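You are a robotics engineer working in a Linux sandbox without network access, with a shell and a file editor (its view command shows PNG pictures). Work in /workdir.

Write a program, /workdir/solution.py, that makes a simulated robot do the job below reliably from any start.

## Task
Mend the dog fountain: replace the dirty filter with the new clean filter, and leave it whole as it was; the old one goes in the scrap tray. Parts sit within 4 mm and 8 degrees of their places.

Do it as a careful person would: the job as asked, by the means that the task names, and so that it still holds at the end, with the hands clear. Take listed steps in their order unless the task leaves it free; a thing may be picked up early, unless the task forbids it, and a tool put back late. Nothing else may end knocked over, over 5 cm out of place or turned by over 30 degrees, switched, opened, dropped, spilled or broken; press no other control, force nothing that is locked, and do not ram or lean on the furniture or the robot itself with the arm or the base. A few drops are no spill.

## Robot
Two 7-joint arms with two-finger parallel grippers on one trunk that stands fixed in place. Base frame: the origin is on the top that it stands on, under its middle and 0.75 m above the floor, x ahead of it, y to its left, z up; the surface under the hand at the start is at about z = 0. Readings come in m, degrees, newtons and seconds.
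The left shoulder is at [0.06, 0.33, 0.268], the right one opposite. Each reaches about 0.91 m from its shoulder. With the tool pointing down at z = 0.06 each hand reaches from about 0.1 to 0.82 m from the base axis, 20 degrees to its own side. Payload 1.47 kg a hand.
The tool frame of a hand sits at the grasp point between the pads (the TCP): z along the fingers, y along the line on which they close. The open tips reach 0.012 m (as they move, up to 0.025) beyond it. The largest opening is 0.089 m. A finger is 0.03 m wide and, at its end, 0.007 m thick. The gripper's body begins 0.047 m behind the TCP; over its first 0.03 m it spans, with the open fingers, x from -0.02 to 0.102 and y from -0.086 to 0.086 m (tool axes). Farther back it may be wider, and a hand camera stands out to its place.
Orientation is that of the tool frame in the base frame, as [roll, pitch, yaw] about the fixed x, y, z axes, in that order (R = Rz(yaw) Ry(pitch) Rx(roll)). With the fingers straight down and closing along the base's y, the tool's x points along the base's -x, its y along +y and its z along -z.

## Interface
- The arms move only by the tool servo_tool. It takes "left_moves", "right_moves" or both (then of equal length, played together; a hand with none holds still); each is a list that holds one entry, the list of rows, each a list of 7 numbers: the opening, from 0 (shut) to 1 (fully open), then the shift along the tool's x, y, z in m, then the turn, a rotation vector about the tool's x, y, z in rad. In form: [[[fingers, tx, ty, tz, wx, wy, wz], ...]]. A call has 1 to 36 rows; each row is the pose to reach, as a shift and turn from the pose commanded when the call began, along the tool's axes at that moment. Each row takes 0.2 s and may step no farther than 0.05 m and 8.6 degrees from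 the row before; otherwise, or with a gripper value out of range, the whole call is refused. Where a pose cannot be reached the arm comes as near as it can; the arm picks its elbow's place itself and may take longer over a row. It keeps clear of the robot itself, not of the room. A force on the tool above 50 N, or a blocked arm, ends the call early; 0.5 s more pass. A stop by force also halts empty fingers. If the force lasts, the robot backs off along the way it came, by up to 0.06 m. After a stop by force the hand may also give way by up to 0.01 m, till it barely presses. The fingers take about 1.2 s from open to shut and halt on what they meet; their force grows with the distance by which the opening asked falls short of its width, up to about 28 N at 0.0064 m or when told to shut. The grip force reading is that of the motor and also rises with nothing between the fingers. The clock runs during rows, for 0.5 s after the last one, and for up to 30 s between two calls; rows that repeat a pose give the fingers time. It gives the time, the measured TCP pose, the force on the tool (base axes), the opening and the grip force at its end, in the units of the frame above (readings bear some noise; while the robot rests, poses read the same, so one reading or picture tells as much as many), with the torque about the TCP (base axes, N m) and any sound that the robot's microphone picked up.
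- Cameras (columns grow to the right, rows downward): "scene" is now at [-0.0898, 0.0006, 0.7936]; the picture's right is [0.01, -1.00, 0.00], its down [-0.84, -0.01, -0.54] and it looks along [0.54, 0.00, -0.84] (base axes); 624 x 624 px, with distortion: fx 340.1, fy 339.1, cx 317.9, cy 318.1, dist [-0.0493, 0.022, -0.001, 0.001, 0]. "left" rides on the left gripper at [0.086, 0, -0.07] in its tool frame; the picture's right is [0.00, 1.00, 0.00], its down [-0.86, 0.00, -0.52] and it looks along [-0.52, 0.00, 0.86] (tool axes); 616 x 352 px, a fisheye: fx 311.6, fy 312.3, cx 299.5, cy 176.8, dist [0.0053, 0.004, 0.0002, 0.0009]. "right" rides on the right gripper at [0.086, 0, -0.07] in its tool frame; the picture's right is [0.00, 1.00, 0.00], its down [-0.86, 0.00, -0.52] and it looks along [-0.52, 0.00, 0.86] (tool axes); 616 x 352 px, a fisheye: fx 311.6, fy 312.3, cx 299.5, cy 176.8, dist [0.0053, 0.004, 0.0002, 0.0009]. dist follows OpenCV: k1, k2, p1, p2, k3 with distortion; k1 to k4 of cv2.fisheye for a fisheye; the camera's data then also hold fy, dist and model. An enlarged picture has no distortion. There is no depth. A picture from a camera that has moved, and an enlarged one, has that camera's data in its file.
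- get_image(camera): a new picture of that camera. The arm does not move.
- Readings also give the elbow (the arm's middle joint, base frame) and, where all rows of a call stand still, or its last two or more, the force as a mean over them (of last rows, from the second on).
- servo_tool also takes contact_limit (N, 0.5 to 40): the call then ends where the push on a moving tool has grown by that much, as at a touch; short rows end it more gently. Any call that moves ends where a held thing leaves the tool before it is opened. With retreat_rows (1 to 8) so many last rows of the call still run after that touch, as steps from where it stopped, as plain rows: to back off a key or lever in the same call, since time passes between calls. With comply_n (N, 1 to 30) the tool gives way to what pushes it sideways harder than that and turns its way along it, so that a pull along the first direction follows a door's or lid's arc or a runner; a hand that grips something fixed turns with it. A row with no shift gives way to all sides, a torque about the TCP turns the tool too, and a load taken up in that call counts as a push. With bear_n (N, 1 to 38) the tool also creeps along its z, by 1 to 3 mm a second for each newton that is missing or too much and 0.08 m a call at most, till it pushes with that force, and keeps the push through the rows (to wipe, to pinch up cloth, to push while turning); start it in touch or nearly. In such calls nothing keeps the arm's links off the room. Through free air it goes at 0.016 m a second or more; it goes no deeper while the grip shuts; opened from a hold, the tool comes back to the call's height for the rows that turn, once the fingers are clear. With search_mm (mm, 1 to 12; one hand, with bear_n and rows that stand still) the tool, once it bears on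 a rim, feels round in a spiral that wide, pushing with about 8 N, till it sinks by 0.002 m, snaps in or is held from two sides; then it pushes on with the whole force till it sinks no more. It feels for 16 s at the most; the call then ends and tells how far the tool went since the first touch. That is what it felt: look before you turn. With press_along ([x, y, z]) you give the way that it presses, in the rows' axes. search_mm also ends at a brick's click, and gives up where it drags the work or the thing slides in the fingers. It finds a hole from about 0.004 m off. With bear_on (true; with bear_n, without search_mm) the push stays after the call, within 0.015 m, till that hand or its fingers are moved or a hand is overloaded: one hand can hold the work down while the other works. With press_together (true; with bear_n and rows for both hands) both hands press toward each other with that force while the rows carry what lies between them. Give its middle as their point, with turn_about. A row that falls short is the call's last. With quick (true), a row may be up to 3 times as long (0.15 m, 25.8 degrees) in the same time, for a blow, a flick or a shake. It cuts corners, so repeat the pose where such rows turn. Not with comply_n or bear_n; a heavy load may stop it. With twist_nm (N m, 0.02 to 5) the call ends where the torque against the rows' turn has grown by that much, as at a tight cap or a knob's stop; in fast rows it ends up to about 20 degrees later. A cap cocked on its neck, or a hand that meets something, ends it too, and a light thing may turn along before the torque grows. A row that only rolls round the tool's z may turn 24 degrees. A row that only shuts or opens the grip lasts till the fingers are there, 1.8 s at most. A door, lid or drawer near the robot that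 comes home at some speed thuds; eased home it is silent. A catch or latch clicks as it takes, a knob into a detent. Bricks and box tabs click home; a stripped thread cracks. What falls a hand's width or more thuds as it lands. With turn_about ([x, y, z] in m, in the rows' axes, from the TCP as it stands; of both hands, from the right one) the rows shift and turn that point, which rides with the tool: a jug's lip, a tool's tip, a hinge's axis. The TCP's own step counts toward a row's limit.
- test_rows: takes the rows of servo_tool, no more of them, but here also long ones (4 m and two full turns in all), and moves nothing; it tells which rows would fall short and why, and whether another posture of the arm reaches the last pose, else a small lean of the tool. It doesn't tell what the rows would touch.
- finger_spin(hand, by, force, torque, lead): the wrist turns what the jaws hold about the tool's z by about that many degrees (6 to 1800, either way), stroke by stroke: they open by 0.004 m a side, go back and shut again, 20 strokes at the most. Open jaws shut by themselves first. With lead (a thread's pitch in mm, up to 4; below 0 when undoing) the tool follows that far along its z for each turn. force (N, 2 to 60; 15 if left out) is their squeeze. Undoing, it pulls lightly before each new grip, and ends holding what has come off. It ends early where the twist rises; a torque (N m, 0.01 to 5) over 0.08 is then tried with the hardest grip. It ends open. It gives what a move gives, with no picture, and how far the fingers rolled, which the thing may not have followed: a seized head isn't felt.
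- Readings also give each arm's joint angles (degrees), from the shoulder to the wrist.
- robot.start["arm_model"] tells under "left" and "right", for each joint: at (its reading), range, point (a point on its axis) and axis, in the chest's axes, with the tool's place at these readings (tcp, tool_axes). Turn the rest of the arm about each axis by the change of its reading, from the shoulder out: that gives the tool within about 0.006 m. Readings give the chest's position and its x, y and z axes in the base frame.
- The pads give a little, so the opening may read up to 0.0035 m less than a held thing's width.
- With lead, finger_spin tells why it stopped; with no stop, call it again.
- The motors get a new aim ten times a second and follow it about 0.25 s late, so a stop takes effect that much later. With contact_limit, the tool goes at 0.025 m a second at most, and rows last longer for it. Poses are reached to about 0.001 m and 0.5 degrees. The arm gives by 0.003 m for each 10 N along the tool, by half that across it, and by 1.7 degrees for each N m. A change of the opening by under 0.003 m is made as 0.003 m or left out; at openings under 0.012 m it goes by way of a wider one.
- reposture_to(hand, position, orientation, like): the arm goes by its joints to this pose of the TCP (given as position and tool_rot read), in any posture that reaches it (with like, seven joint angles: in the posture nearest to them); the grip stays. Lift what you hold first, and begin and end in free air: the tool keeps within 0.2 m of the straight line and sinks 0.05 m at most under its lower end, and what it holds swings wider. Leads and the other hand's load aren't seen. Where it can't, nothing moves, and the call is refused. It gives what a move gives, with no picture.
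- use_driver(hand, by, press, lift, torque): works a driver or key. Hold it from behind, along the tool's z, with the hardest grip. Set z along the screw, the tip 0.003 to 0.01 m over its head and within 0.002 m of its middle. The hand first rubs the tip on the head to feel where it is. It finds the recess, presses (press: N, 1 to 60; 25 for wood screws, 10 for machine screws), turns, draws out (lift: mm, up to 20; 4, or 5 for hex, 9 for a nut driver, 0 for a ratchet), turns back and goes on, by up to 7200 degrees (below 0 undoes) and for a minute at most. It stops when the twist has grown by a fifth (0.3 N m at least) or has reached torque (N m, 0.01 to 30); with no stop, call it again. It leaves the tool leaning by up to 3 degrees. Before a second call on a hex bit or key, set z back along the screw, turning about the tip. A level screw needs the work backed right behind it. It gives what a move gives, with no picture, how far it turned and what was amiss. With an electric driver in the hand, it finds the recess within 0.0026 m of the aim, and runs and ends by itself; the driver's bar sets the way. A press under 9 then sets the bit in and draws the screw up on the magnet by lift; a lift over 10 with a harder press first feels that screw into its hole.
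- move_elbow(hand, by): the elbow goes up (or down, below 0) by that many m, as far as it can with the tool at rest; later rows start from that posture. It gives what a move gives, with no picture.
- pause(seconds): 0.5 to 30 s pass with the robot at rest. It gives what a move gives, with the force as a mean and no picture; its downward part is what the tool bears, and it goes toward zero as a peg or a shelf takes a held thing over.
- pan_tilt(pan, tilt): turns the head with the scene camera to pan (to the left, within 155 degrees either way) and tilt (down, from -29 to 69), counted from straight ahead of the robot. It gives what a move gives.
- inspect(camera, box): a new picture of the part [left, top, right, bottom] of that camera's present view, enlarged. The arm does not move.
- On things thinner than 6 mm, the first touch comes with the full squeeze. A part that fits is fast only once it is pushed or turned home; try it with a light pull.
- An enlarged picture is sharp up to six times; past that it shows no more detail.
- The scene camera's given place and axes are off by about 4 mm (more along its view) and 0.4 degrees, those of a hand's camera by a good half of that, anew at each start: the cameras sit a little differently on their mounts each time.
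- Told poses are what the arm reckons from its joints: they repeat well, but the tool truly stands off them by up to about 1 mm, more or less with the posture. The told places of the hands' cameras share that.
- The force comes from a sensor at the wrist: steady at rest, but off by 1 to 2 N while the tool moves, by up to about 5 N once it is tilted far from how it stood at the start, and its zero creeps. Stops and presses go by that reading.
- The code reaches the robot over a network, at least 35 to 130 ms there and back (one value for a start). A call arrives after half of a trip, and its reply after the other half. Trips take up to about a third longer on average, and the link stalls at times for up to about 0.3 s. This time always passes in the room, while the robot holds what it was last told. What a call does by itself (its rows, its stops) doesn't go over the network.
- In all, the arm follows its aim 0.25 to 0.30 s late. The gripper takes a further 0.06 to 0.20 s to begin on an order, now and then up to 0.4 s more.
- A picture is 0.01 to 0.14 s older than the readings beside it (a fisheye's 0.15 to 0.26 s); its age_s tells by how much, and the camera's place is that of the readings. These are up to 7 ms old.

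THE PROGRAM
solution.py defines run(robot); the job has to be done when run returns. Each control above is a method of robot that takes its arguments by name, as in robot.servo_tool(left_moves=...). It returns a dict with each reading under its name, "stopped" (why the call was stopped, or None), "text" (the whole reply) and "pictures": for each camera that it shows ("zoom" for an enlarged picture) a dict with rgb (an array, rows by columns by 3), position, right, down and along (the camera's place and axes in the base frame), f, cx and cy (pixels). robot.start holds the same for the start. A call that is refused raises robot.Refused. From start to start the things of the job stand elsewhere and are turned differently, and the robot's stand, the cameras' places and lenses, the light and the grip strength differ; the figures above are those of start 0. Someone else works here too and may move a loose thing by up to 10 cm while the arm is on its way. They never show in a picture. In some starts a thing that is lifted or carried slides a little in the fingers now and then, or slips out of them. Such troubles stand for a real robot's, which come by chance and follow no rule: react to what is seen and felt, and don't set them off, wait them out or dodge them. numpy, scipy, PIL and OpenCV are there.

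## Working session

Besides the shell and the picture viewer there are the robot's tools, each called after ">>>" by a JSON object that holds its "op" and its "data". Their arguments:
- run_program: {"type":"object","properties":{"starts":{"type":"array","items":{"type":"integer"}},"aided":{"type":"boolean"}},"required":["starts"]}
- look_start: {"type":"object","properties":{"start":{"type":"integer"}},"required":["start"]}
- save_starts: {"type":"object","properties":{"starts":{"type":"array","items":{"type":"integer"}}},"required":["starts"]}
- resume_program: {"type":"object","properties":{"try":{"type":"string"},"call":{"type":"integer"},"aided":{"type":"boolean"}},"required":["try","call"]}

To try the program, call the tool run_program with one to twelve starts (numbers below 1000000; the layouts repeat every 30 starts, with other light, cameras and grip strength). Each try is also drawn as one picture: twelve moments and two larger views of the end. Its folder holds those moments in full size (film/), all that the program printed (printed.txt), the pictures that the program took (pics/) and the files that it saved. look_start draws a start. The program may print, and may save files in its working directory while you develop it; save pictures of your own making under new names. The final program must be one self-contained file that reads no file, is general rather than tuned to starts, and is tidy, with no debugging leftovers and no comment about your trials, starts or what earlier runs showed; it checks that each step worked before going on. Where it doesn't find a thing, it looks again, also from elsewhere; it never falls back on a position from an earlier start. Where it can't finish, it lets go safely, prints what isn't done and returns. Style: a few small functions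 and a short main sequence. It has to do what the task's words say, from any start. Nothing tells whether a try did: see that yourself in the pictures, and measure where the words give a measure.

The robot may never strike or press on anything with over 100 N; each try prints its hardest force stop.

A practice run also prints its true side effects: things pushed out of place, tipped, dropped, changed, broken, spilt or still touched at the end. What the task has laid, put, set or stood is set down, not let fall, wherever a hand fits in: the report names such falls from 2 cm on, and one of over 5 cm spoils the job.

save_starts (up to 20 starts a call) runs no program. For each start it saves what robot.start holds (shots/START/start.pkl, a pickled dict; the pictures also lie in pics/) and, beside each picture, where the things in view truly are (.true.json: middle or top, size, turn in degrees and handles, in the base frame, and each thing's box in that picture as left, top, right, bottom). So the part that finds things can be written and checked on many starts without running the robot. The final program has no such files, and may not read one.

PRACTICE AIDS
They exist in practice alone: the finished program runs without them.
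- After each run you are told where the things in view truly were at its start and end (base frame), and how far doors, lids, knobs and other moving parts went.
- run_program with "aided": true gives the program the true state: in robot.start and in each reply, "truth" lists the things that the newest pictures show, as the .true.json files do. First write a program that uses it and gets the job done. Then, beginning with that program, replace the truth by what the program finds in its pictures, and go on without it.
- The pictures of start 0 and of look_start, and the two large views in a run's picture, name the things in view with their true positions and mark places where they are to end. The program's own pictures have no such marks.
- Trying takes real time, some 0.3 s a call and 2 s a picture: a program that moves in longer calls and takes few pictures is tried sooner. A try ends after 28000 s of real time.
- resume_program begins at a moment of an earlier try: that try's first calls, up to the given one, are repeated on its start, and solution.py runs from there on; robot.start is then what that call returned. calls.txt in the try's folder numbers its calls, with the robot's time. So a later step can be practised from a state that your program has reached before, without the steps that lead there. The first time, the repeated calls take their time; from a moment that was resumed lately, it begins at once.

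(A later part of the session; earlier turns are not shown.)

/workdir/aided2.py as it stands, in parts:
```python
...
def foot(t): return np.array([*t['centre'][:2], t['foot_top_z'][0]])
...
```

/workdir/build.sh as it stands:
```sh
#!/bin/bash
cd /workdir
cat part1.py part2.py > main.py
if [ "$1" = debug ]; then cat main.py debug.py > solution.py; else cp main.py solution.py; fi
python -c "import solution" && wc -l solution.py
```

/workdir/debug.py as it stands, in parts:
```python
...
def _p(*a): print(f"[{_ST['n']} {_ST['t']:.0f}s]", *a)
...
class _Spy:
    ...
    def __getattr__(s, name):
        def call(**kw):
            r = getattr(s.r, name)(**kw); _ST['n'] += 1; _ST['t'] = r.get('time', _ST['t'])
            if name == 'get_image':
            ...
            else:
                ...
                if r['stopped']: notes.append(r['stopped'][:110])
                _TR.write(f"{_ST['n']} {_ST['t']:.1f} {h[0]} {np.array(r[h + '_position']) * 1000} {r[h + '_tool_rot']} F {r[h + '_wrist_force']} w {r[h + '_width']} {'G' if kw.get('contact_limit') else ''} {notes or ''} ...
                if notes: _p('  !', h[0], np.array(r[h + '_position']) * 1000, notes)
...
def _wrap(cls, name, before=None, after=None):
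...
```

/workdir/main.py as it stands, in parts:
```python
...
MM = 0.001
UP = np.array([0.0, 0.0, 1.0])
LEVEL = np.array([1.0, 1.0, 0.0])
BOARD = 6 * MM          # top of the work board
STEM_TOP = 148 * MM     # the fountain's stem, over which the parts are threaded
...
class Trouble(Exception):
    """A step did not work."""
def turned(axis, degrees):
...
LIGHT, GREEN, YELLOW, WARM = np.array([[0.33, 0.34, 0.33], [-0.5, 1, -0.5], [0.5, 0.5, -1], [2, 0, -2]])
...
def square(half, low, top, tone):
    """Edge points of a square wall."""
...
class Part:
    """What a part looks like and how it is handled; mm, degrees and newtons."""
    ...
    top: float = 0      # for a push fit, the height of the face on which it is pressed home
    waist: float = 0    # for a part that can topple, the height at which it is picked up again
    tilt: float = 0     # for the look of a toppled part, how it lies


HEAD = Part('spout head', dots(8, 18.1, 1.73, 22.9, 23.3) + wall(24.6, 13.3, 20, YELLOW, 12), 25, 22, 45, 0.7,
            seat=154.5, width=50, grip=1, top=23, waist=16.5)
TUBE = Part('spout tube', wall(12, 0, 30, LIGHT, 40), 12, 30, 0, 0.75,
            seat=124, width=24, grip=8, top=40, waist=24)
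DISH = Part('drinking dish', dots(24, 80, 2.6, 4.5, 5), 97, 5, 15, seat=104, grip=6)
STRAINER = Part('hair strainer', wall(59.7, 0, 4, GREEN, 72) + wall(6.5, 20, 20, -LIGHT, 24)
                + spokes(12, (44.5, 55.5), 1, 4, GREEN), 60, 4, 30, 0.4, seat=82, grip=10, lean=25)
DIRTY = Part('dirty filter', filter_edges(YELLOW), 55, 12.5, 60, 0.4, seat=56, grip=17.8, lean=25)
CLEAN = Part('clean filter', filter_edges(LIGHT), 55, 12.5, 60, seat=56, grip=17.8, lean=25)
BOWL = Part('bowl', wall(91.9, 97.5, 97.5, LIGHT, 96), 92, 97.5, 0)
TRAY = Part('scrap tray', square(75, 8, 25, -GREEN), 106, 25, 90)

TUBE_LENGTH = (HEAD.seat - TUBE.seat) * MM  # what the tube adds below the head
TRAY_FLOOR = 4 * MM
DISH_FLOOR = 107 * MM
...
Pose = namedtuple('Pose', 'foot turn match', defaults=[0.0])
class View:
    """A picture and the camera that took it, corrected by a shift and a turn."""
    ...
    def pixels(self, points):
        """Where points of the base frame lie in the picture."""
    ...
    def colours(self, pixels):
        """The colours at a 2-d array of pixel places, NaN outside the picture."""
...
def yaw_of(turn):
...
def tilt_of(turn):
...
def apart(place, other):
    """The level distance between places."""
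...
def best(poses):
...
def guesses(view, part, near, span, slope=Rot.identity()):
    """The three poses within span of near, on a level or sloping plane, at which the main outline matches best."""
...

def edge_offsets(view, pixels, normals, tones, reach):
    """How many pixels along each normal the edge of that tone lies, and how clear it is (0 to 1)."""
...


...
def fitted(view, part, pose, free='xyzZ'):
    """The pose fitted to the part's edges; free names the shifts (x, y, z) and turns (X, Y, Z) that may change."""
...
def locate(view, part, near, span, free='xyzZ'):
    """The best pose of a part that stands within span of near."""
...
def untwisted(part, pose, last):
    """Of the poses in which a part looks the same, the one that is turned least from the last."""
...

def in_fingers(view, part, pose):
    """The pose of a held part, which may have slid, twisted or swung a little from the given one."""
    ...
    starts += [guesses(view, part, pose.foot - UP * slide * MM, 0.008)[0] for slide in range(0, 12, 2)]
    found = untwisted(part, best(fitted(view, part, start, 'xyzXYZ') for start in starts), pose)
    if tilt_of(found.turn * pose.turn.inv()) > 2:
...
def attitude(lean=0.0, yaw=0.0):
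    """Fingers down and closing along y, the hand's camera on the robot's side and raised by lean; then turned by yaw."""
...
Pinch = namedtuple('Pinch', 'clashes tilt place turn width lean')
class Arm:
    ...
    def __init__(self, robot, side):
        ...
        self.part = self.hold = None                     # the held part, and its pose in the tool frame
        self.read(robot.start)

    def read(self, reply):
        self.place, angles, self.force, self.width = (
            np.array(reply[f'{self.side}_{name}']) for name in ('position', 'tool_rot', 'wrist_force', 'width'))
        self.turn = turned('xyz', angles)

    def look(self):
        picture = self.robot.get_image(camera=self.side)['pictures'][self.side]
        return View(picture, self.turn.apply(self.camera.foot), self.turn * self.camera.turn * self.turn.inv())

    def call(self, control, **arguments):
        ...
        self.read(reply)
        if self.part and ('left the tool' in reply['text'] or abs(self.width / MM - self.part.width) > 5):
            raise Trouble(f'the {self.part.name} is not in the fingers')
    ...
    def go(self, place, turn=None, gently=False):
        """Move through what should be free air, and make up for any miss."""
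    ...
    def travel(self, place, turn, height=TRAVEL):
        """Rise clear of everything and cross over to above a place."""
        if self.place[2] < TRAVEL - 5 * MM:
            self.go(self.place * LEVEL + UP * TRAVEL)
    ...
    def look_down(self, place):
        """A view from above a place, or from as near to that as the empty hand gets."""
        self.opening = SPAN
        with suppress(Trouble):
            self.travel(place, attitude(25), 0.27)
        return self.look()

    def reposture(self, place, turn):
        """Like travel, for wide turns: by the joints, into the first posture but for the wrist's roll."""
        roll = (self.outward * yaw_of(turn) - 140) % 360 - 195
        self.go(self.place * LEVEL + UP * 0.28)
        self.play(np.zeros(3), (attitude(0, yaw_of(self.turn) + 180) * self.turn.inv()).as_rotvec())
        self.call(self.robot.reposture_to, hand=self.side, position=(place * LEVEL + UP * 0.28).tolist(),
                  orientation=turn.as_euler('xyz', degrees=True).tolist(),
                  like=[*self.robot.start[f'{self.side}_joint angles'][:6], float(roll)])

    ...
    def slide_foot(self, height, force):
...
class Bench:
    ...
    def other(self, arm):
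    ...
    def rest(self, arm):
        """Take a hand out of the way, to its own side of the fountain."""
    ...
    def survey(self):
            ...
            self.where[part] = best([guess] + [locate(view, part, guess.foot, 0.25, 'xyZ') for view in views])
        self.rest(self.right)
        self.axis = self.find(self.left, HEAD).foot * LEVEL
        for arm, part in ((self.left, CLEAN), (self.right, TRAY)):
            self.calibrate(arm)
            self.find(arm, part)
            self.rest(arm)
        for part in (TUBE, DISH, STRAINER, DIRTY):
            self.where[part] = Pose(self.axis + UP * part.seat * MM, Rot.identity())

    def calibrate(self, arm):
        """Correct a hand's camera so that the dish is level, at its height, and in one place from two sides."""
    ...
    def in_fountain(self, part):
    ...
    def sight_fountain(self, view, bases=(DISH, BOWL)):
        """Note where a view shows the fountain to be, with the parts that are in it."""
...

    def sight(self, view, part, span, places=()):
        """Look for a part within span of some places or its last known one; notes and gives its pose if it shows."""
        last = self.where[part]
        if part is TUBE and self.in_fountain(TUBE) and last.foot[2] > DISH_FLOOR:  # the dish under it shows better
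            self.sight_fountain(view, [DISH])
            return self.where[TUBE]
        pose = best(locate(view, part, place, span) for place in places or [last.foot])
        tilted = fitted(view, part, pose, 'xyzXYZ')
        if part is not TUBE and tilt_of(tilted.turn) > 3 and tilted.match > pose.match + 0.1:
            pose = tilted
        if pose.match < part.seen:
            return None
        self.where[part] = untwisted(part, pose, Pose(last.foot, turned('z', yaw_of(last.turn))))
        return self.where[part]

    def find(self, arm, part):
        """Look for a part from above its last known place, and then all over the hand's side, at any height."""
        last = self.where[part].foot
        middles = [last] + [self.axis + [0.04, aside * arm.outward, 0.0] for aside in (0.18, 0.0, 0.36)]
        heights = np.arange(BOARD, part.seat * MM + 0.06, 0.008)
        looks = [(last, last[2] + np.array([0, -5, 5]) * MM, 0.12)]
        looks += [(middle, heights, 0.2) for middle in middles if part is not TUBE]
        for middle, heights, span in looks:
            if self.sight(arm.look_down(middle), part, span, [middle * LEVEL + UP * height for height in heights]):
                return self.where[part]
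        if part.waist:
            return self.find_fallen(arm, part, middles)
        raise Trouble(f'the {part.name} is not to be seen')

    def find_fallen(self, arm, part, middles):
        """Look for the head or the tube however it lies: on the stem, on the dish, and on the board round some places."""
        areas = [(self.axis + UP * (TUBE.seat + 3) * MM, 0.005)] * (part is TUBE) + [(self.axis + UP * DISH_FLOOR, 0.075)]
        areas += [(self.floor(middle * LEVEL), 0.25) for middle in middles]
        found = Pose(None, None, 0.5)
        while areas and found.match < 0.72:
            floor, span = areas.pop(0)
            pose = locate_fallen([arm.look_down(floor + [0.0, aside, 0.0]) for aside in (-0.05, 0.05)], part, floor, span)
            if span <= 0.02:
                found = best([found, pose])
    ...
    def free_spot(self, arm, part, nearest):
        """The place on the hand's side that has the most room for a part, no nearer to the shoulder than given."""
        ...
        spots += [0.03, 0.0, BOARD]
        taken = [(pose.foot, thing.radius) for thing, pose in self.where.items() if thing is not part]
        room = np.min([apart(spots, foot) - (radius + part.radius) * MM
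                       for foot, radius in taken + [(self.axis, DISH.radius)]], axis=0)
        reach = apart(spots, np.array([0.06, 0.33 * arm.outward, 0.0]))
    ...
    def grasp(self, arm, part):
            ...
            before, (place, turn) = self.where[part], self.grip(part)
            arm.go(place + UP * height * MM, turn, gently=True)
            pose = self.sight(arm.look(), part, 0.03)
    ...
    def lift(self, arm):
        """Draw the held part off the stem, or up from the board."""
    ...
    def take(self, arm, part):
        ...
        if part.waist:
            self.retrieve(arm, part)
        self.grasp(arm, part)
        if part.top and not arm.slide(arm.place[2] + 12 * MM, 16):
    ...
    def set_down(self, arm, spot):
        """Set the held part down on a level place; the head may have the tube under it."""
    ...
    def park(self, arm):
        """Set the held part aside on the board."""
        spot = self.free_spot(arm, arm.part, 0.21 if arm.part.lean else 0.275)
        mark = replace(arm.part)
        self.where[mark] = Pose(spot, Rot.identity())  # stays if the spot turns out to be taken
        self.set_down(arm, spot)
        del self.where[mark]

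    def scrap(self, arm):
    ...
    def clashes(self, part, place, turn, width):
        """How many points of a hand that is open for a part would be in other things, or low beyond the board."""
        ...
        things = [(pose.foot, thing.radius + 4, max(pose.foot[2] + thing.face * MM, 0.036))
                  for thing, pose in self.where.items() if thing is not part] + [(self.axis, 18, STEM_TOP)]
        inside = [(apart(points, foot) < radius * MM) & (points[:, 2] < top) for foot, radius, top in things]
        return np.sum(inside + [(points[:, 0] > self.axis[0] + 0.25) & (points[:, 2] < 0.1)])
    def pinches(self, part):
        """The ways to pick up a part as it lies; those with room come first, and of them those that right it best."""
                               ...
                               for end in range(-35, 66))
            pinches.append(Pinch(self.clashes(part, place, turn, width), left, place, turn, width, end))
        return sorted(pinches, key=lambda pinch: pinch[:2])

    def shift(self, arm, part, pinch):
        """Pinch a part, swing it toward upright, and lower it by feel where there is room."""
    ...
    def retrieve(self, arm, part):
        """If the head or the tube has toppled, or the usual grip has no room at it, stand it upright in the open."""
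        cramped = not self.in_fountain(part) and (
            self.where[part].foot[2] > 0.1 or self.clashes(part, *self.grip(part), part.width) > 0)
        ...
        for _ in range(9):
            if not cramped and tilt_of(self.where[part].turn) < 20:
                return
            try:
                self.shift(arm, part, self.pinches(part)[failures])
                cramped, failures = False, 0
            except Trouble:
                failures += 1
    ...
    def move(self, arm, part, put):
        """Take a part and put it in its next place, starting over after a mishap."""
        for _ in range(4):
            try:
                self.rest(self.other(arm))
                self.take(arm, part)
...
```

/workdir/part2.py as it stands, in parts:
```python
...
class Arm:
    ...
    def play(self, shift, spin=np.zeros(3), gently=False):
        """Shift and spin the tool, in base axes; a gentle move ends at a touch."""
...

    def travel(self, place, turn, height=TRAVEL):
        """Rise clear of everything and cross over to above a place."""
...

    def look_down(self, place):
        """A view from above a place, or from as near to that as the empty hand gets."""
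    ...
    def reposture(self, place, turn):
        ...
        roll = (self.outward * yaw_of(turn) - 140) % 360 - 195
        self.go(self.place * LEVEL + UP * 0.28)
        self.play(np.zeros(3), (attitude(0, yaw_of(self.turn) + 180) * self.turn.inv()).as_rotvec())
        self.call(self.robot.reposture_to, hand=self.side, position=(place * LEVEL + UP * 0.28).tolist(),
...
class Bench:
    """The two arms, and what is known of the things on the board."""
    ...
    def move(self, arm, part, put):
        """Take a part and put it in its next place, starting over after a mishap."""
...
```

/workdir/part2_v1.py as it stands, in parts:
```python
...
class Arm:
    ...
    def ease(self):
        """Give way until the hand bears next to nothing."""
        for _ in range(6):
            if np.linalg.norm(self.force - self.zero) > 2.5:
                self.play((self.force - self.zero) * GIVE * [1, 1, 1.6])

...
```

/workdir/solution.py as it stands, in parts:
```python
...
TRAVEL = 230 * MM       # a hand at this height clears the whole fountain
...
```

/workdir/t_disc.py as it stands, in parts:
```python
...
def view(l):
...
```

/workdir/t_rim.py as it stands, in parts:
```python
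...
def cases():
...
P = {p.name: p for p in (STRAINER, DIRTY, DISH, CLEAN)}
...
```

```bash
cd /workdir && python - <<'E'
def sub(s, old, new, count=1):
    assert s.count(old) >= 1, old
    assert count != 1 or s.count(old) == 1, old
    return s.replace(old, new)
s=open('part1.py').read()
s=sub(s,"    waist: float = 0    # for a part that can topple, the height at which it is picked up again","    waist: float = 0    # the height at which it is pinched when it has toppled")
s=sub(s,"97, 5, 15, seat=104, grip=6)","97, 5, 15, seat=104, grip=6, waist=17)")
s=sub(s,"seat=82, grip=10, lean=25)","seat=82, grip=10, lean=25, waist=19)")
s=sub(s,"0.4, seat=56, grip=17.8, lean=25)","0.4, seat=56, grip=17.8, lean=25, waist=27)")
s=sub(s,"55, 12.5, 60, seat=56, grip=17.8, lean=25)","55, 12.5, 60, seat=56, grip=17.8, lean=25, waist=27)")
s=sub(s,"TRAY = Part('scrap tray', square(75, 8, 25, -GREEN), 106, 25, 90)\n","TRAY = Part('scrap tray', square(75, 8, 25, -GREEN), 106, 25, 90)\nSPOUT, DISCS = (HEAD, TUBE), (DISH, STRAINER, DIRTY, CLEAN)\n")
s=sub(s,'''def edge_offsets(''','''def circles(rays, radius):
    """The middles, from the eye, and the upward normals of the two circles of that radius that a cone of rays touches."""
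    terms = (rays[:, :, None] * rays[:, None])[:, *np.triu_indices(3)]
    cone = np.linalg.svd(terms, full_matrices=False)[2][-1][[[0, 1, 2], [1, 3, 4], [2, 4, 5]]] * (1 + np.eye(3))
    (low, mid, high), axes = np.linalg.eigh(cone * -np.sign(np.linalg.det(cone)))
    if low < 0 < mid:
        along, across = axes.T[[0, 2]] * np.sqrt(np.array([[mid - low], [high - mid]]) / (high - low))
        for aside in (across, -across):
            middle, normal = (high * along + low * aside) * radius / np.sqrt(-low * high), along + aside
            yield middle * -np.sign(middle[2]), normal * np.sign(normal[2])


def tilted_guesses(view, part):
    """Poses of a disc, at any tilt, that would put its rim on one of the long edges of its tone in a view."""
    line = np.linspace(-1.5, 1.5, 800)
    rays = np.stack(np.meshgrid(line, line, -1.0), -1)[:, :, 0]
    image = cv2.GaussianBlur(np.nan_to_num(view.colours(view.pixels(view.eye + rays))) @ part.edges[0][6:], None, 2.5)
    edges = cv2.Canny(*np.array(np.gradient(image * 100)[::-1], np.int16), 70, 175, L2gradient=True)
    arcs = [rays[tuple(contour[start:start + length, 0].T[::-1])]
            for contour in cv2.findContours(edges, cv2.RETR_LIST, cv2.CHAIN_APPROX_NONE)[0]
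            for length in (120, 240, 480) for start in range(0, len(contour) - length, length // 4)]
    return [guesses(view, part, view.eye + middle - normal * part.face * MM, 0.01, Rot.align_vectors(normal, UP)[0])[0]
            for arc in arcs for middle, normal in circles(arc, part.radius * MM) if 0 < view.eye[2] + middle[2] < 0.18]


def edge_offsets(''')
s=sub(s,'''def in_fingers(view, part, pose):''','''def fitted_freely(view, part, starts, usual):
    """The best pose fitted from some starts; a tilt that is close to the usual pose's is taken to be the same."""
    found = untwisted(part, best(fitted(view, part, start, 'xyzXYZ') for start in starts), usual)
    change = found.turn * usual.turn.inv()
    if tilt_of(change) > 2:
        return found
    return fitted(view, part, Pose(found.foot, turned('z', yaw_of(change)) * usual.turn))


def in_fingers(view, part, pose):''')
s=s[:s.index("    found = untwisted(part, best(fitted(view, part, start, 'xyzXYZ') for start in starts), pose)")]+"    return fitted_freely(view, part, starts, pose)\n"
open('part1.py','w').write(s)

s=open('part2.py').read()
s=sub(s,'''        self.read(robot.start)

    def read(self, reply):
        self.place, angles, self.force, self.width = (
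            np.array(reply[f'{self.side}_{name}']) for name in ('position', 'tool_rot', 'wrist_force', 'width'))
        self.turn = turned('xyz', angles)
''','''        self.read(robot.start)
        self.first_joints = self.joints

    def read(self, reply):
        names = 'position', 'tool_rot', 'wrist_force', 'width', 'joint angles'
        self.place, angles, self.force, self.width, self.joints = (np.array(reply[f'{self.side}_{n}']) for n in names)
        self.turn = turned('xyz', angles)

    def holding(self):
        return self.part and abs(self.width / MM - self.part.width) < 5
''')
s=sub(s,"or abs(self.width / MM - self.part.width) > 5):","or not self.holding()):")
s=sub(s,'''        """Rise clear of everything and cross over to above a place."""
''','''        """Rise clear of everything and cross over to above a place; an empty arm that has wound itself up unwinds."""
        if not self.part and np.abs(self.joints - self.first_joints)[:5].max() > 120:
            self.reposture(self.place, attitude(25))
''')
s=sub(s,"like=[*self.robot.start[f'{self.side}_joint angles'][:6], float(roll)])","like=np.r_[self.first_joints[:6], roll].tolist())")
old=s[s.index("    def sight(self, view, part"):s.index("    def find_fallen")]
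new='''    def sight(self, view, part, span, places=()):
        """Look for a part near its last known pose, or near some places at any tilt; notes and gives what is seen."""
        last = self.where[part]
        if part is TUBE and self.in_fountain(TUBE) and last.foot[2] > DISH_FLOOR:  # the dish under it shows better
            self.sight_fountain(view, [DISH])
            return self.where[TUBE]
        level = Pose(last.foot, turned('z', yaw_of(last.turn)))
        twins = [self.where[twin].foot for twin in DISCS
                 if twin is not part and abs(twin.radius - part.radius) < 10 and not self.in_fountain(twin)]

        def its_own(poses):
            return [pose for pose in poses if all(apart(pose.foot, twin) > 0.04 for twin in twins)] + [last._replace(match=0)]

        pose = best(its_own(locate(view, part, place, span) for place in places or [last.foot]))
        if part is not TUBE:
            starts = its_own([pose] + (tilted_guesses(view, part) if places and part in DISCS else []))
            tilted = fitted_freely(view, part, starts, level)
            pose = tilted if tilted.match > pose.match + 0.1 else pose
        if pose.match < part.seen:
            return None
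        self.where[part] = untwisted(part, pose, level)
        return self.where[part]

    def find(self, arm, part):
        """Look for a part from above its last known place, and then all over the hand's side, at any height."""
        last = self.where[part].foot
        middles = [last] + [self.axis + [0.04, aside * arm.outward, 0.0] for aside in (0.18, 0.0, 0.36)]
        heights = np.arange(BOARD, part.seat * MM + 0.06, 0.008)
        looks = [(last, last[2] + np.array([0, -5, 5]) * MM, 0.12)]
        looks += [(middle, heights, 0.2) for middle in middles if part is not TUBE]
        for middle, heights, span in looks:
            if self.sight(arm.look_down(middle), part, span, [middle * LEVEL + UP * height for height in heights]):
                return self.where[part]
        if part in SPOUT:
            return self.find_fallen(arm, part, middles)
        raise Trouble(f'the {part.name} is not to be seen')

'''
s=sub(s,old,new)
s=sub(s,'''        self.rest(self.right)
        self.axis = self.find(self.left, HEAD).foot * LEVEL
        for arm, part in ((self.left, CLEAN), (self.right, TRAY)):
            self.calibrate(arm)
            self.find(arm, part)
            self.rest(arm)
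        for part in (TUBE, DISH, STRAINER, DIRTY):
            self.where[part] = Pose(self.axis + UP * part.seat * MM, Rot.identity())
''','''        self.rest(self.right)
        self.axis = self.find(self.left, HEAD).foot * LEVEL
        for arm, part in ((self.left, CLEAN), (self.right, TRAY)):
            self.calibrate(arm)
            self.find(arm, part)
            self.rest(arm)
        for part in (TUBE, DISH, STRAINER, DIRTY):
            self.where[part] = Pose(self.axis + UP * part.seat * MM, Rot.identity())
''')
s=sub(s,'''        twins = [self.where[twin].foot for twin in DISCS
                 if twin is not part and abs(twin.radius - part.radius) < 10 and not self.in_fountain(twin)]
''','''        twins = [self.where[twin].foot for twin in self.where.keys() & DISCS
                 if twin is not part and abs(twin.radius - part.radius) < 10 and not self.in_fountain(twin)]
''')
s=sub(s,"arm.go(place + UP * height * MM, turn, gently=True)","arm.go(place + before.turn.apply(UP) * height * MM, turn, gently=True)")
s=sub(s,'''        if part.waist:
            self.retrieve(arm, part)
''','''        self.retrieve(arm, part)
''')
s=sub(s,'''        spot = self.free_spot(arm, arm.part, 0.21 if arm.part.lean else 0.275)
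        mark = replace(arm.part)
        self.where[mark] = Pose(spot, Rot.identity())  # stays if the spot turns out to be taken
        self.set_down(arm, spot)
        del self.where[mark]
''','''        self.set_down(arm, self.free_spot(arm, arm.part, 0.21 if arm.part.lean else 0.275))
''')
s=sub(s,'''                  for thing, pose in self.where.items() if thing is not part] + [(self.axis, 18, STEM_TOP)]
''','''                  for thing, pose in self.where.items() if thing is not part]
        things += [(self.axis, 18, STEM_TOP), (self.axis, BOWL.radius, BOWL.face * MM)]
''')
s=sub(s,'''            pinches.append(Pinch(self.clashes(part, place, turn, width), left, place, turn, width, end))
''','''            if part in SPOUT or tilt_of(pose.turn.inv() * turn) > 148:
                pinches.append(Pinch(self.clashes(part, place, turn, width), left, place, turn, width, end))
''')
s=sub(s,'''        """If the head or the tube has toppled, or the usual grip has no room at it, stand it upright in the open."""
        cramped = not self.in_fountain(part) and (''','''        """If a part has toppled, or the usual grip has no room at the head or the tube, stand it upright in the open."""
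        cramped = part in SPOUT and not self.in_fountain(part) and (''')
s=sub(s,"if not cramped and tilt_of(self.where[part].turn) < 20:","if not cramped and tilt_of(self.where[part].turn) < 30:")
s=sub(s,'''            try:
                self.shift(arm, part, self.pinches(part)[failures])
''','''            pinches = self.pinches(part)
            if failures >= len(pinches):
                break
            try:
                self.shift(arm, part, pinches[failures])
''')
s=sub(s,'''            with suppress(Trouble):
                self.lift(arm)
                self.park(arm)
        with suppress(Trouble):
            if arm.part:
                arm.slide_foot(-4 * MM, 4)
''','''        with suppress(Trouble):
            if arm.holding():
                self.where[replace(arm.part)] = self.where[arm.part]  # from now on, this place counts as taken
                self.lift(arm)
                self.park(arm)
        with suppress(Trouble):
            if arm.holding():
                arm.slide_foot(-4 * MM, 4)
''')
s=sub(s,"        for _ in range(4):\n            try:\n                self.rest(self.other(arm))","        for _ in range(6):\n            try:\n                self.rest(self.other(arm))")
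open('part2.py','w').write(s)

s=open('debug.py').read()
s=sub(s,"w {r[h + '_width']} ","w {r[h + '_width']} J {[round(j) for j in r[h + '_joint angles']]} ")
s+="_wrap(Arm, 'reposture', lambda s, p, t: _p('  REPOSTURE', s.side, s.joints, p * 1000))\n"
open('debug.py','w').write(s)
E
./build.sh debug
cat > t_rim2.py <<'E'
import sys; sys.argv[1:]=['2','80','200']
from t_rim import cases, P
import main, time, numpy as np
from main import *
def job(c):
    d, i, name, l = c; part = P[name]; t0 = time.time(); v=View(l['pic'])
    g = main.tilted_guesses(v, part); t = l['truth'].get(name)
    p = fitted_freely(v, part, g, Pose(np.zeros(3), Rot.identity()))
    c = p.foot + p.turn.apply(UP) * 0.01
    return f"{d} {i} n{len(g)} {time.time() - t0:.1f}s tt {t and t['tilt']} m{p.match:.2f} tilt {tilt_of(p.turn):.0f} {(c - (t['centre'] if t else 0)) * 1000}"
if __name__ == '__main__':
    from multiprocessing import Pool
    for o in Pool(2).map(job, list(cases())): print(o)
E
OMP_NUM_THREADS=1 python t_rim2.py
```

```text
953 solution.py
039_start30 35 n28 1.6s tt 50 m0.64 tilt 51 [-0.3 -2.7 -0.3]
039_start30 36 n32 1.6s tt 50 m0.83 tilt 51 [-0.7 -1.7  1.2]
039_start30 37 n44 2.1s tt 50 m0.83 tilt 51 [-0.3 -1.4  1.1]
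039_start30 38 n95 4.9s tt 50 m0.60 tilt 51 [-0.4 -1.6  1.9]
039_start30 41 n28 1.5s tt 50 m0.74 tilt 51 [-0.3 -1.8  0.9]
039_start30 45 n32 1.5s tt 50 m0.74 tilt 51 [-0.2 -1.8  0.7]
039_start30 49 n48 2.6s tt 50 m0.83 tilt 51 [-0.8 -1.3  2.7]
039_start33 36 n16 0.8s tt 64 m0.26 tilt 61 [-46.   19.1  85.6]
039_start33 37 n62 3.1s tt 64 m0.73 tilt 65 [ 3.   2.2 -5.1]
039_start33 38 n58 3.1s tt 64 m0.74 tilt 65 [ 3.1  2.  -5.1]
039_start33 40 n18 1.0s tt 64 m0.61 tilt 64 [  4.7   0.7 -10.9]
039_start33 41 n48 2.5s tt 64 m0.76 tilt 65 [ 2.   1.8 -3. ]
039_start33 44 n58 2.8s tt 64 m0.72 tilt 65 [ 3.   1.8 -5. ]
039_start33 53 n48 2.4s tt 64 m0.79 tilt 65 [ 2.4  1.8 -3. ]
039_start38 42 n31 1.6s tt 9 m0.71 tilt 9 [ 1.5 -2.9  4.8]
039_start38 43 n40 2.0s tt 9 m0.82 tilt 11 [ 0.9 -2.8  5.4]
039_start38 44 n64 3.4s tt 9 m0.86 tilt 10 [ 1.4 -1.7  3.9]
039_start35 67 n213 12.0s tt 140 m0.72 tilt 41 [-1.9  8.   9.8]
039_start35 68 n174 9.6s tt 140 m0.81 tilt 41 [-2.6  8.5 10.2]
039_start35 69 n184 10.0s tt 140 m0.82 tilt 41 [-2.4  8.8 10.1]
040_start52 33 n137 6.9s tt None m0.93 tilt 25 [335.9   7.5 154.5]
040_start52 34 n80 3.8s tt None m1.00 tilt 25 [335.8   7.4 154.5]
040_start52 35 n90 4.3s tt None m0.99 tilt 25 [335.9   7.4 154.5]
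040_start52 36 n69 3.6s tt None m0.48 tilt 57 [ 459.4 -156.3  177.1]
040_start52 37 n127 6.2s tt None m0.99 tilt 25 [335.7   7.5 154.6]
040_start52 39 n189 8.7s tt None m0.91 tilt 25 [335.7   7.4 154.4]
```

```bash
cd /workdir && python - <<'E'
s=open('part2.py').read()
old=s[s.index("    def sight(self, view, part"):s.index("    def find(self, arm")]
new='''    def lookalike(self, part, pose):
        """Whether a pose lies where another disc of much the same size is known to be."""
        return any(apart(pose.foot, self.where[other].foot) < 0.04 and not self.in_fountain(other)
                   for other in self.where.keys() & DISCS if other is not part and abs(other.radius - part.radius) < 10)

    def sight(self, view, part, span, places=()):
        """Look for a part near its last known pose, or near some places at any tilt; notes and gives what is seen."""
        last = self.where[part]._replace(match=0)
        if part is TUBE and self.in_fountain(TUBE) and last.foot[2] > DISH_FLOOR:  # the dish under it shows better
            self.sight_fountain(view, [DISH])
            return self.where[TUBE]
        level = Pose(last.foot, turned('z', yaw_of(last.turn)))
        poses = [locate(view, part, place, span) for place in places or [last.foot]]
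        pose = best([last] + [pose for pose in poses if not self.lookalike(part, pose)])
        if part is not TUBE and pose.match < 0.9:
            starts = tilted_guesses(view, part) if places and part in DISCS else []
            tilted = fitted_freely(view, part, [pose, last] + [s for s in starts if not self.lookalike(part, s)], level)
            if tilted.match > max(pose.match, part.seen if starts else 0) + 0.1:
                pose = tilted
        if pose.match < part.seen:
            return None
        self.where[part] = untwisted(part, pose, level)
        return self.where[part]

'''
s=s.replace(old,new)
open('part2.py','w').write(s)
E
cat >> debug.py <<'E'
def resume_state(bench, txt):
    import re
    for side, a, b in re.findall(r'camera (\w+) \[(.*?)\] \[(.*?)\]', txt):
        getattr(bench, side).camera = Pose(np.array(a.split(), float) * MM, Rot.from_rotvec(np.array(b.split(), float) / 10, degrees=True))
    for arm, j in ((bench.left, [46.6, -21.3, -11.5, 104.2, -4.2, 96.7, -144.6]), (bench.right, [57.2, -24.9, -20.1, 122.2, -8.4, 81.5, -139.9])): arm.first_joints = np.array(j)
E
./build.sh debug; grep "camera\|spot\|sight scrap\|sight clean" runs/040_start52/debug.txt
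python - <<'E' >> solution.py
txt=''.join(l for l in open('/workdir/runs/040_start52/debug.txt') if 'camera' in l)
print(f'''
def _run(robot):
    b = Bench(robot); resume_state(b, {txt!r})
    b.axis = np.array([0.3365, 0.0004, 0])
    for p in (DISH, STRAINER, DIRTY): b.where[p] = Pose(b.axis + UP * p.seat * MM, Rot.identity())
    b.where[DISH] = Pose(b.axis + UP * 0.107, Rot.identity()); b.home[DISH] = 0
    for p, f in ((CLEAN, [0.405, 0.281, 0.006]), (TRAY, [0.436, -0.36, 0.006]), (HEAD, [0.478, 0.16, 0.006]), (TUBE, [0.306, 0.2, 0.006])): b.where[p] = Pose(np.array(f), Rot.identity())
    b.move(b.right, DISH, b.park)
''')
E
```

```text
959 solution.py
[11 18s] camera left [ 0.8 -0.2 -5.3] [-0.7 -2.  -0.3] axis [336.6   1.    0. ]
[14 23s]   sight clean filter #3 [405.6 281.4   6. ] yaw -12 tilt 0.0 m 0.99 
[21 34s] camera right [-3.1 -1.5 -0.6] [ 0.6 -0.3  0.3] axis [336.4   0.1   0. ]
[24 39s]   sight scrap tray #6 [ 436.3 -359.5    6.5] yaw 0 tilt 0.0 m 1.00 
[71 88s]   spot [476.4 160.2   6. ]
[154 178s]   spot [305.3 201.    6. ]
[243 289s]   spot [ 303.5 -199.6    6. ]
```

>>> {"op": "resume_program", "data": {"try": "runs/040_start52", "call": 250, "aided": true}}

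```text
start 52: the program ran to its end; ended at 420 s after 88 calls; force stops 0; side effects: none; picture: runs/042_start52/film.png
truly, at the start (base frame, m): clean filter middle [0.405, 0.281, 0.019], turned 108.0 degrees; drinking dish middle [0.336, 0.0, 0.114], turned -90.0 degrees; spout tube middle [0.336, 0.0, 0.144], turned -90.0 degrees; spout head middle [0.336, 0.0, 0.166], turned -90.0 degrees; fountain scrap top [0.436, -0.36, 0.01], turned -90.0 degrees; dog fountain middle [0.336, 0.0, 0.077], turned -90.0 degrees; grey work board middle [0.366, 0.0, 0.003], turned -90.0 degrees
truly, at the end (base frame, m): clean filter middle [0.405, 0.281, 0.019], turned 108.0 degrees; hair strainer middle [0.336, 0.0, 0.092], turned -90.0 degrees; drinking dish middle [0.339, 0.006, 0.154], turned -88.0 degrees; spout tube middle [0.306, 0.2, 0.026], turned -90.0 degrees; spout head middle [0.478, 0.16, 0.018], turned -90.0 degrees; dirty filter middle [0.336, 0.0, 0.069], turned -90.0 degrees; fountain scrap top [0.436, -0.36, 0.01], turned -90.0 degrees; dog fountain middle [0.336, 0.0, 0.077], turned -90.0 degrees; grey work board middle [0.366, 0.0, 0.003], turned -90.0 degrees; folded purple t-shirt middle [0.715, 0.345, 0.031], turned 91.0 degrees; yellow t-shirt middle [0.692, -0.009, 0.032], its own corners (two of the hem, then the upper outer ends) [[0.771, -0.005, 0.001], [0.699, -0.013, 0.001], [0.643, 0.089, 0.001], [0.747, -0.086, 0.001]], the middle of its top edge [0.608, 0.013, 0.005], 21% lying open; folded green t-shirt middle [0.705, 0.341, 0.01], turned 89.0 degrees
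    self.take(arm, part)
    ~~~~~~~~~^^^^^^^^^^^
  File "solution.py", line 672, in take
    self.grasp(arm, part)
    ~~~~~~~~~~^^^^^^^^^^^
  File "solution.py", line 649, in grasp
    arm.go(place + before.turn.apply(UP) * height * MM, turn, gently=True)
    ~~~~~~^^^^^^^^^^^^^^^^^^^^^^^^^^^^^^^^^^^^^^^^^^^^^^^^^^^^^^^^^^^^^^^^
  File "solution.py", line 397, in go
    raise Trouble(f'the {self.side} hand cannot get to {np.round(place, 2)}')
<run_path>.Trouble: the right hand cannot get to [0.3 0.  0.2]
 end 88 calls 420s
```

```bash
cd /workdir && cat runs/042_start52/debug.txt | cut -c1-190
```

```text
[0 0s] MOVE right drinking dish park
[5 305s]   axis #0 [336.5   0.4] [('drin', '0.23', '101.9'), ('bowl', '0.42', '8.6')] [0.336, 0.0, 0.077]
[8 307s]   sight drinking dish #1 [337.3   1.9 144.9] yaw -2 tilt 25.4 m 0.99 err [ 0.  -0.2 -0.1] tt 25
[10 316s]   ! r [342.2  12.6 243.1] ['right hand out of reach, approached as far as the arm can: row 1 (row 1: joint 1 at its end (1 is at the shoulder); short by 0.004 m and 1.0 degrees)']
[11 317s]   ! r [344.1  13.3 243. ] ['right hand out of reach, approached as far as the arm can: row 2 (row 2: joint 1 at its end (1 is at the shoulder); short by 0.006 m and 0.0 degrees)']
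[12 318s]   ! r [345.9  13.8 242.8] ['right hand out of reach, approached as far as the arm can: row 1 (row 1: joint 1 at its end (1 is at the shoulder); short by 0.003 m and 0.0 degrees)']
[12 318s] TROUBLE the right hand cannot get to [0.3 0.  0.2]
[14 320s]   ! r [347.1  13.3 259.8] ['right hand out of reach, approached as far as the arm can: row 2 (row 2: joint 1 at its end (1 is at the shoulder); short by 0.016 m and 1.0 degrees)']
[15 321s]   ! r [348.6  13.1 267.9] ['right hand out of reach, approached as far as the arm can: row 3 (row 3: joint 1 at its end (1 is at the shoulder); short by 0.004 m and 0.0 degrees)']
[15 321s] TROUBLE the right hand cannot get to [0.3 0.  0.3]
[20 325s]   axis #2 [336.5   0.4] [('drin', '0.29', '100.4'), ('bowl', '0.39', '8.7')] [0.336, 0.0, 0.077]
[23 328s]   sight drinking dish #3 [338.    1.7 145.2] yaw -2 tilt 25.4 m 1.00 err [ 0.7 -0.3  0.2] tt 25
[26 339s]   ! r [346.5  13.8 244. ] ['right hand out of reach, approached as far as the arm can: row 1 (row 1: joint 1 at its end (1 is at the shoulder); short by 0.003 m and 0.0 degrees)']
[27 340s]   ! r [347.6  14.5 244.1] ['right hand out of reach, approached as far as the arm can: row 1 (row 1: joint 1 at its end (1 is at the shoulder); short by 0.003 m and 0.0 degrees)']
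[27 340s] TROUBLE the right hand cannot get to [0.4 0.  0.2]
[29 342s]   ! r [348.9  13.8 257.5] ['right hand out of reach, approached as far as the arm can: row 1 (row 1: joint 1 at its end (1 is at the shoulder); short by 0.012 m and 0.0 degrees)']
[30 343s]   ! r [351.   13.4 265.6] ['right hand out of reach, approached as far as the arm can: row 3 (row 3: joint 1 at its end (1 is at the shoulder); short by 0.003 m and 1.0 degrees)']
[30 343s] TROUBLE the right hand cannot get to [0.3 0.  0.3]
[35 347s]   axis #4 [336.5   0.4] [('drin', '0.31', '101.5'), ('bowl', '0.44', '7.1')] [0.336, 0.0, 0.077]
[38 350s]   sight drinking dish #5 [337.3   1.6 144.6] yaw -2 tilt 25.4 m 1.00 err [-0.1 -0.5 -0.4] tt 25
[40 358s]   ! r [344.3  12.6 243.7] ['right hand out of reach, approached as far as the arm can: row 1 (row 1: joint 1 at its end (1 is at the shoulder); short by 0.005 m and 1.0 degrees)']
[41 359s]   ! r [346.   14.4 243.3] ['right hand out of reach, approached as far as the arm can: row 2 (row 2: joint 1 at its end (1 is at the shoulder); short by 0.006 m and 0.0 degrees)']
[42 359s]   ! r [347.2  14.3 242.8] ['right hand out of reach, approached as far as the arm can: row 1 (row 1: joint 1 at its end (1 is at the shoulder); short by 0.003 m and 0.0 degrees)']
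[42 359s] TROUBLE the right hand cannot get to [0.3 0.  0.2]
[44 362s]   ! r [347.6  13.6 259.5] ['right hand out of reach, approached as far as the arm can: row 2 (row 2: joint 1 at its end (1 is at the shoulder); short by 0.017 m and 0.0 degrees)']
[45 363s]   ! r [348.9  12.8 267.2] ['right hand out of reach, approached as far as the arm can: row 3 (row 3: joint 1 at its end (1 is at the shoulder); short by 0.004 m and 0.0 degrees)']
[45 363s] TROUBLE the right hand cannot get to [0.3 0.  0.3]
[50 367s]   axis #6 [336.5   0.4] [('drin', '0.27', '99.9'), ('bowl', '0.40', '4.2')] [0.336, 0.0, 0.077]
[53 370s]   sight drinking dish #7 [337.3   1.7 144.7] yaw -2 tilt 25.5 m 0.99 err [-0.  -0.3 -0.3] tt 25
[55 377s]   ! r [342.4  12.2 242.5] ['right hand out of reach, approached as far as the arm can: row 1 (row 1: joint 1 at its end (1 is at the shoulder); short by 0.003 m and 1.0 degrees)']
[56 378s]   ! r [344.2  13.7 242.8] ['right hand out of reach, approached as far as the arm can: row 2 (row 2: joint 1 at its end (1 is at the shoulder); short by 0.006 m and 1.0 degrees)']
[57 379s]   ! r [344.9  13.5 242.9] ['right hand out of reach, approached as far as the arm can: row 1 (row 1: joint 1 at its end (1 is at the shoulder); short by 0.003 m and 0.0 degrees)']
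[57 379s] TROUBLE the right hand cannot get to [0.3 0.  0.2]
[59 381s]   ! r [345.2  10.8 267. ] ['right hand out of reach, approached as far as the arm can: row 2 (row 2: joint 1 at its end (1 is at the shoulder); short by 0.009 m and 0.0 degrees)']
[60 383s]   ! r [346.1  11.2 279. ] ['right hand out of reach, approached as far as the arm can: row 4 (row 4: joint 1 at its end (1 is at the shoulder); short by 0.004 m and 1.0 degrees)']
[60 383s] TROUBLE the right hand cannot get to [0.3 0.  0.3]
[65 387s]   axis #8 [336.5   0.4] [('drin', '0.26', '108.8'), ('bowl', '0.41', '6.3')] [0.336, 0.0, 0.077]
[67 388s]   sight drinking dish #9 [337.3   1.5 144.7] yaw -2 tilt 25.4 m 1.00 err [-0.  -0.6 -0.2] tt 25
[70 397s]   ! r [342.1  12.1 242.6] ['right hand out of reach, approached as far as the arm can: row 1 (row 1: joint 1 at its end (1 is at the shoulder); short by 0.005 m and 1.0 degrees)']
[71 398s]   ! r [344.1  13.8 243. ] ['right hand out of reach, approached as far as the arm can: row 2 (row 2: joint 1 at its end (1 is at the shoulder); short by 0.005 m and 0.0 degrees)']
[71 398s] TROUBLE the right hand cannot get to [0.3 0.  0.2]
[73 401s]   ! r [343.3  11.9 267.6] ['right hand out of reach, approached as far as the arm can: row 2 (row 2: joint 1 at its end (1 is at the shoulder); short by 0.026 m and 0.0 degrees)']
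[74 402s]   ! r [345.1  11.1 272. ] ['right hand out of reach, approached as far as the arm can: row 2 (row 2: joint 1 at its end (1 is at the shoulder); short by 0.003 m and 0.0 degrees)']
[74 402s] TROUBLE the right hand cannot get to [0.3 0.  0.3]
[78 405s]   axis #10 [336.5   0.4] [('drin', '0.27', '106.6'), ('bowl', '0.37', '7.9')] [0.336, 0.0, 0.077]
[81 408s]   sight drinking dish #11 [337.5   1.9 144.7] yaw -2 tilt 25.4 m 1.00 err [ 0.2 -0.2 -0.3] tt 25
[84 415s]   ! r [344.7  14.3 243.5] ['right hand out of reach, approached as far as the arm can: row 1 (row 1: joint 1 at its end (1 is at the shoulder); short by 0.003 m and 0.0 degrees)']
[85 416s]   ! r [345.6  14.  243.3] ['right hand out of reach, approached as far as the arm can: row 1 (row 1: joint 1 at its end (1 is at the shoulder); short by 0.003 m and 0.0 degrees)']
[85 416s] TROUBLE the right hand cannot get to [0.3 0.  0.2]
[87 418s]   ! r [347.   14.1 253.2] ['right hand out of reach, approached as far as the arm can: row 1 (row 1: joint 1 at its end (1 is at the shoulder); short by 0.007 m and 0.0 degrees)']
[88 420s]   ! r [347.9  13.2 265.1] ['right hand out of reach, approached as far as the arm can: row 4 (row 4: joint 1 at its end (1 is at the shoulder); short by 0.004 m and 0.0 degrees)']
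[88 420s] TROUBLE the right hand cannot get to [0.3 0.  0.3]
Traceback (most recent call last):
  File "solution.py", line 946, in run
    try: _run(_Spy(robot))
         ~~~~^^^^^^^^^^^^^
  File "solution.py", line 967, in _run
    b.move(b.right, DISH, b.park)
    ~~~~~~^^^^^^^^^^^^^^^^^^^^^^^
  File "solution.py", line 919, in g
    r = f(*a, **k)
  File "solution.py", line 857, in move
    raise last
  File "solution.py", line 852, in move
    self.take(arm, part)
    ~~~~~~~~~^^^^^^^^^^^
  File "solution.py", line 672, in take
    self.grasp(arm, part)
    ~~~~~~~~~~^^^^^^^^^^^
  File "solution.py", line 649, in grasp
    arm.go(place + before.turn.apply(UP) * height * MM, turn, gently=True)
    ~~~~~~^^^^^^^^^^^^^^^^^^^^^^^^^^^^^^^^^^^^^^^^^^^^^^^^^^^^^^^^^^^^^^^^
  File "solution.py", line 397, in go
    raise Trouble(f'the {self.side} hand cannot get to {np.round(place, 2)}')
<run_path>.Trouble: the right hand cannot get to [0.3 0.  0.2]
```

```bash
cd /workdir && head -24 runs/042_start52/trace.txt | cut -c1-150
```

```text
1 299.5 l [376.1 301.1 270.2] [-179.9, -24.9, 179.8] F [-0.3, 0.1, 0.2] w 0.0883 J [44, -12, -37, 119, -3, 96, -170]  
2 300.4 l [376.6 299.8 269.6] [-179.9, -25.4, -179.7] F [-0.5, 0.3, -0.1] w 0.0883 J [44, -12, -37, 118, -3, 96, -170] G 
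3 303.8 r [336.9   0.4 230.1] [179.7, -25.1, 179.8] F [-0.2, 0.5, 0.0] w 0.0888 J [151, -30, -97, 108, -9, 83, -121]  
4 304.7 r [336.7   0.2 229.9] [-179.7, -25.1, -179.9] F [-0.1, 0.3, 0.3] w 0.0888 J [152, -30, -98, 107, -9, 84, -121] G 
6 306.3 r [336.    0.3 270.9] [179.8, -24.8, -179.8] F [-0.2, 0.2, 0.6] w 0.0888 J [150, -27, -95, 103, -6, 89, -122]  
7 307.2 r [337.3   0.4 269.3] [179.8, -24.9, -179.8] F [-0.4, 0.1, 0.2] w 0.0888 J [150, -28, -95, 103, -6, 88, -122] G 
9 314.8 r [342.1  12.6 243.2] [-156.4, -9.7, 177.4] F [-0.2, 0.4, 0.3] w 0.0515 J [175, -48, -93, 90, -40, 112, -95]  
10 315.6 r [342.2  12.6 243.1] [-156.4, -9.7, 177.4] F [-0.4, 0.2, 0.1] w 0.0515 J [175, -48, -93, 90, -40, 112, -95] G ['right hand out of reach, app
11 316.7 r [344.1  13.3 243. ] [-156.5, -9.7, 176.9] F [-0.4, 0.1, 0.3] w 0.0515 J [176, -50, -93, 90, -41, 112, -94] G ['right hand out of reach, app
12 317.6 r [345.9  13.8 242.8] [-156.9, -9.7, 176.9] F [0.0, 0.0, 0.0] w 0.0515 J [175, -47, -95, 90, -39, 110, -96] G ['right hand out of reach, appr
13 318.8 r [345.6  14.1 243.1] [-157.0, -9.7, 176.9] F [-0.2, 0.4, 0.3] w 0.0715 J [175, -47, -95, 90, -39, 110, -96]  
14 319.9 r [347.1  13.3 259.8] [-157.1, -9.3, 176.5] F [-0.5, 0.3, 0.1] w 0.0715 J [176, -49, -91, 88, -42, 114, -94]  ['right hand out of reach, appr
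15 321.1 r [348.6  13.1 267.9] [-157.6, -9.3, 176.6] F [-0.2, 0.1, 0.2] w 0.0715 J [175, -46, -93, 87, -39, 113, -96] G ['right hand out of reach, app
16 322.0 l [376.7 300.7 269.7] [179.5, -24.8, -180.0] F [-0.5, 0.6, 0.0] w 0.0883 J [44, -12, -37, 119, -4, 96, -170]  
17 322.8 l [376.5 300.4 270.7] [-179.9, -24.9, -179.7] F [-0.8, 0.5, -0.1] w 0.0883 J [44, -12, -37, 119, -3, 96, -170] G 
18 324.5 r [335.7   0.1 230.1] [-179.9, -25.1, 179.8] F [-0.7, 0.1, 0.5] w 0.0715 J [152, -59, -82, 106, -34, 94, -100]  
19 325.4 r [337.   -0.1 230. ] [-179.8, -25.1, 179.8] F [-0.4, 0.6, 0.4] w 0.0715 J [152, -59, -82, 106, -34, 94, -100] G 
21 327.1 r [337.1   2.  270.5] [179.7, -25.0, 180.0] F [-0.4, 0.1, -0.1] w 0.0888 J [153, -57, -79, 101, -31, 98, -100]  
22 327.9 r [336.7   2.1 269.2] [-179.8, -25.1, -179.6] F [-0.7, 0.3, -0.2] w 0.0888 J [154, -57, -79, 100, -31, 98, -100] G 
24 336.3 r [344.   13.9 244. ] [-157.0, -9.3, 176.8] F [0.0, 0.1, 0.1] w 0.0515 J [175, -52, -90, 90, -43, 113, -92]  
25 337.9 r [345.2  13.9 243.8] [-157.0, -9.3, 176.9] F [-0.2, 0.4, 0.4] w 0.0515 J [175, -52, -90, 90, -43, 113, -92] G 
26 338.8 r [346.5  13.8 244. ] [-157.0, -9.3, 176.9] F [-0.6, 0.8, 0.3] w 0.0515 J [175, -52, -90, 90, -43, 114, -92] G ['right hand out of reach, app
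27 339.6 r [347.6  14.5 244.1] [-156.9, -9.3, 176.8] F [-0.7, 0.3, 0.4] w 0.0515 J [176, -52, -90, 89, -44, 114, -92] G ['right hand out of reach, app
28 340.9 r [347.6  14.6 244. ] [-157.0, -9.3, 176.8] F [-0.5, 0.4, 0.4] w 0.0715 J [176, -52, -90, 89, -44, 114, -92]  
```

```bash
cd /workdir && python - <<'E'
s=open('part2.py').read()
old=s[s.index("    def travel(self"):s.index("    def look_down")]
new='''    def rise(self, height):
        if self.place[2] < height - 5 * MM:
            self.play(UP * (height - self.place[2]))
        if self.place[2] < TRAVEL - 5 * MM:
            raise Trouble(f'the {self.side} hand cannot rise')

    def travel(self, place, turn, height=TRAVEL):
        """Rise clear of everything and cross over to above a place; an empty arm that has wound itself up unwinds."""
        above = place * LEVEL + UP * height
        self.rise(TRAVEL)
        self.play(above - self.place, (turn * self.turn.inv()).as_rotvec())
        if not self.part and abs(self.joints[:5:2]).max() > 135:
            self.reposture(place, turn)
        self.go(above, turn, gently=True)

'''
s=s.replace(old,new)
s=s.replace("        self.go(self.place * LEVEL + UP * 0.28)\n","        self.rise(0.28)\n")
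open('part2.py','w').write(s)
E
cat > mk52.py <<'E'
txt=''.join(l for l in open('/workdir/runs/040_start52/debug.txt') if 'camera' in l)
print(f'''
def _run(robot):
    b = Bench(robot); resume_state(b, {txt!r})
    b.axis = np.array([0.3365, 0.0004, 0])
    for p in (DISH, STRAINER, DIRTY): b.where[p] = Pose(b.axis + UP * p.seat * MM, Rot.identity())
    b.where[DISH] = Pose(b.axis + UP * 0.107, Rot.identity()); b.home[DISH] = 0
    for p, f in ((CLEAN, [0.405, 0.281, 0.006]), (TRAY, [0.436, -0.36, 0.006]), (HEAD, [0.478, 0.16, 0.006]), (TUBE, [0.306, 0.2, 0.006])): b.where[p] = Pose(np.array(f), Rot.identity())
    b.move(b.right, DISH, b.park)
''')
E
./build.sh debug; python mk52.py >> solution.py
```

```text
966 solution.py
```

>>> {"op": "resume_program", "data": {"try": "runs/040_start52", "call": 250, "aided": true}}

```text
start 52: the program ran to its end; ended at 384 s after 64 calls; force stops 0; side effects: none; picture: runs/043_start52/film.png
truly, at the start (base frame, m): clean filter middle [0.405, 0.281, 0.019], turned 108.0 degrees; drinking dish middle [0.336, 0.0, 0.114], turned -90.0 degrees; spout tube middle [0.336, 0.0, 0.144], turned -90.0 degrees; spout head middle [0.336, 0.0, 0.166], turned -90.0 degrees; fountain scrap top [0.436, -0.36, 0.01], turned -90.0 degrees; dog fountain middle [0.336, 0.0, 0.077], turned -90.0 degrees; grey work board middle [0.366, 0.0, 0.003], turned -90.0 degrees
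truly, at the end (base frame, m): clean filter middle [0.405, 0.281, 0.019], turned 108.0 degrees; hair strainer middle [0.336, 0.0, 0.092], turned -90.0 degrees; drinking dish middle [0.302, -0.201, 0.016], turned -92.0 degrees; spout tube middle [0.306, 0.2, 0.026], turned -90.0 degrees; spout head middle [0.478, 0.16, 0.018], turned -90.0 degrees; dirty filter middle [0.336, 0.0, 0.069], turned -90.0 degrees; fountain scrap top [0.436, -0.36, 0.01], turned -90.0 degrees; dog fountain middle [0.336, 0.0, 0.077], turned -90.0 degrees; scrap tray middle [0.436, -0.36, 0.019], turned -90.0 degrees; grey work board middle [0.366, 0.0, 0.003], turned -90.0 degrees; folded purple t-shirt middle [0.715, 0.345, 0.031], turned 91.0 degrees; dog fountain leaflet middle [0.699, -0.364, 0.133], turned -88.0 degrees; folded green t-shirt middle [0.705, 0.341, 0.01], turned 89.0 degrees; yellow t-shirt middle [0.692, -0.009, 0.032], its own corners (two of the hem, then the upper outer ends) [[0.771, -0.005, 0.001], [0.699, -0.013, 0.001], [0.643, 0.089, 0.001], [0.747, -0.086, 0.001]], the middle of its top edge [0.608, 0.013, 0.005], 21% lying open
 end 64 calls 384s
```

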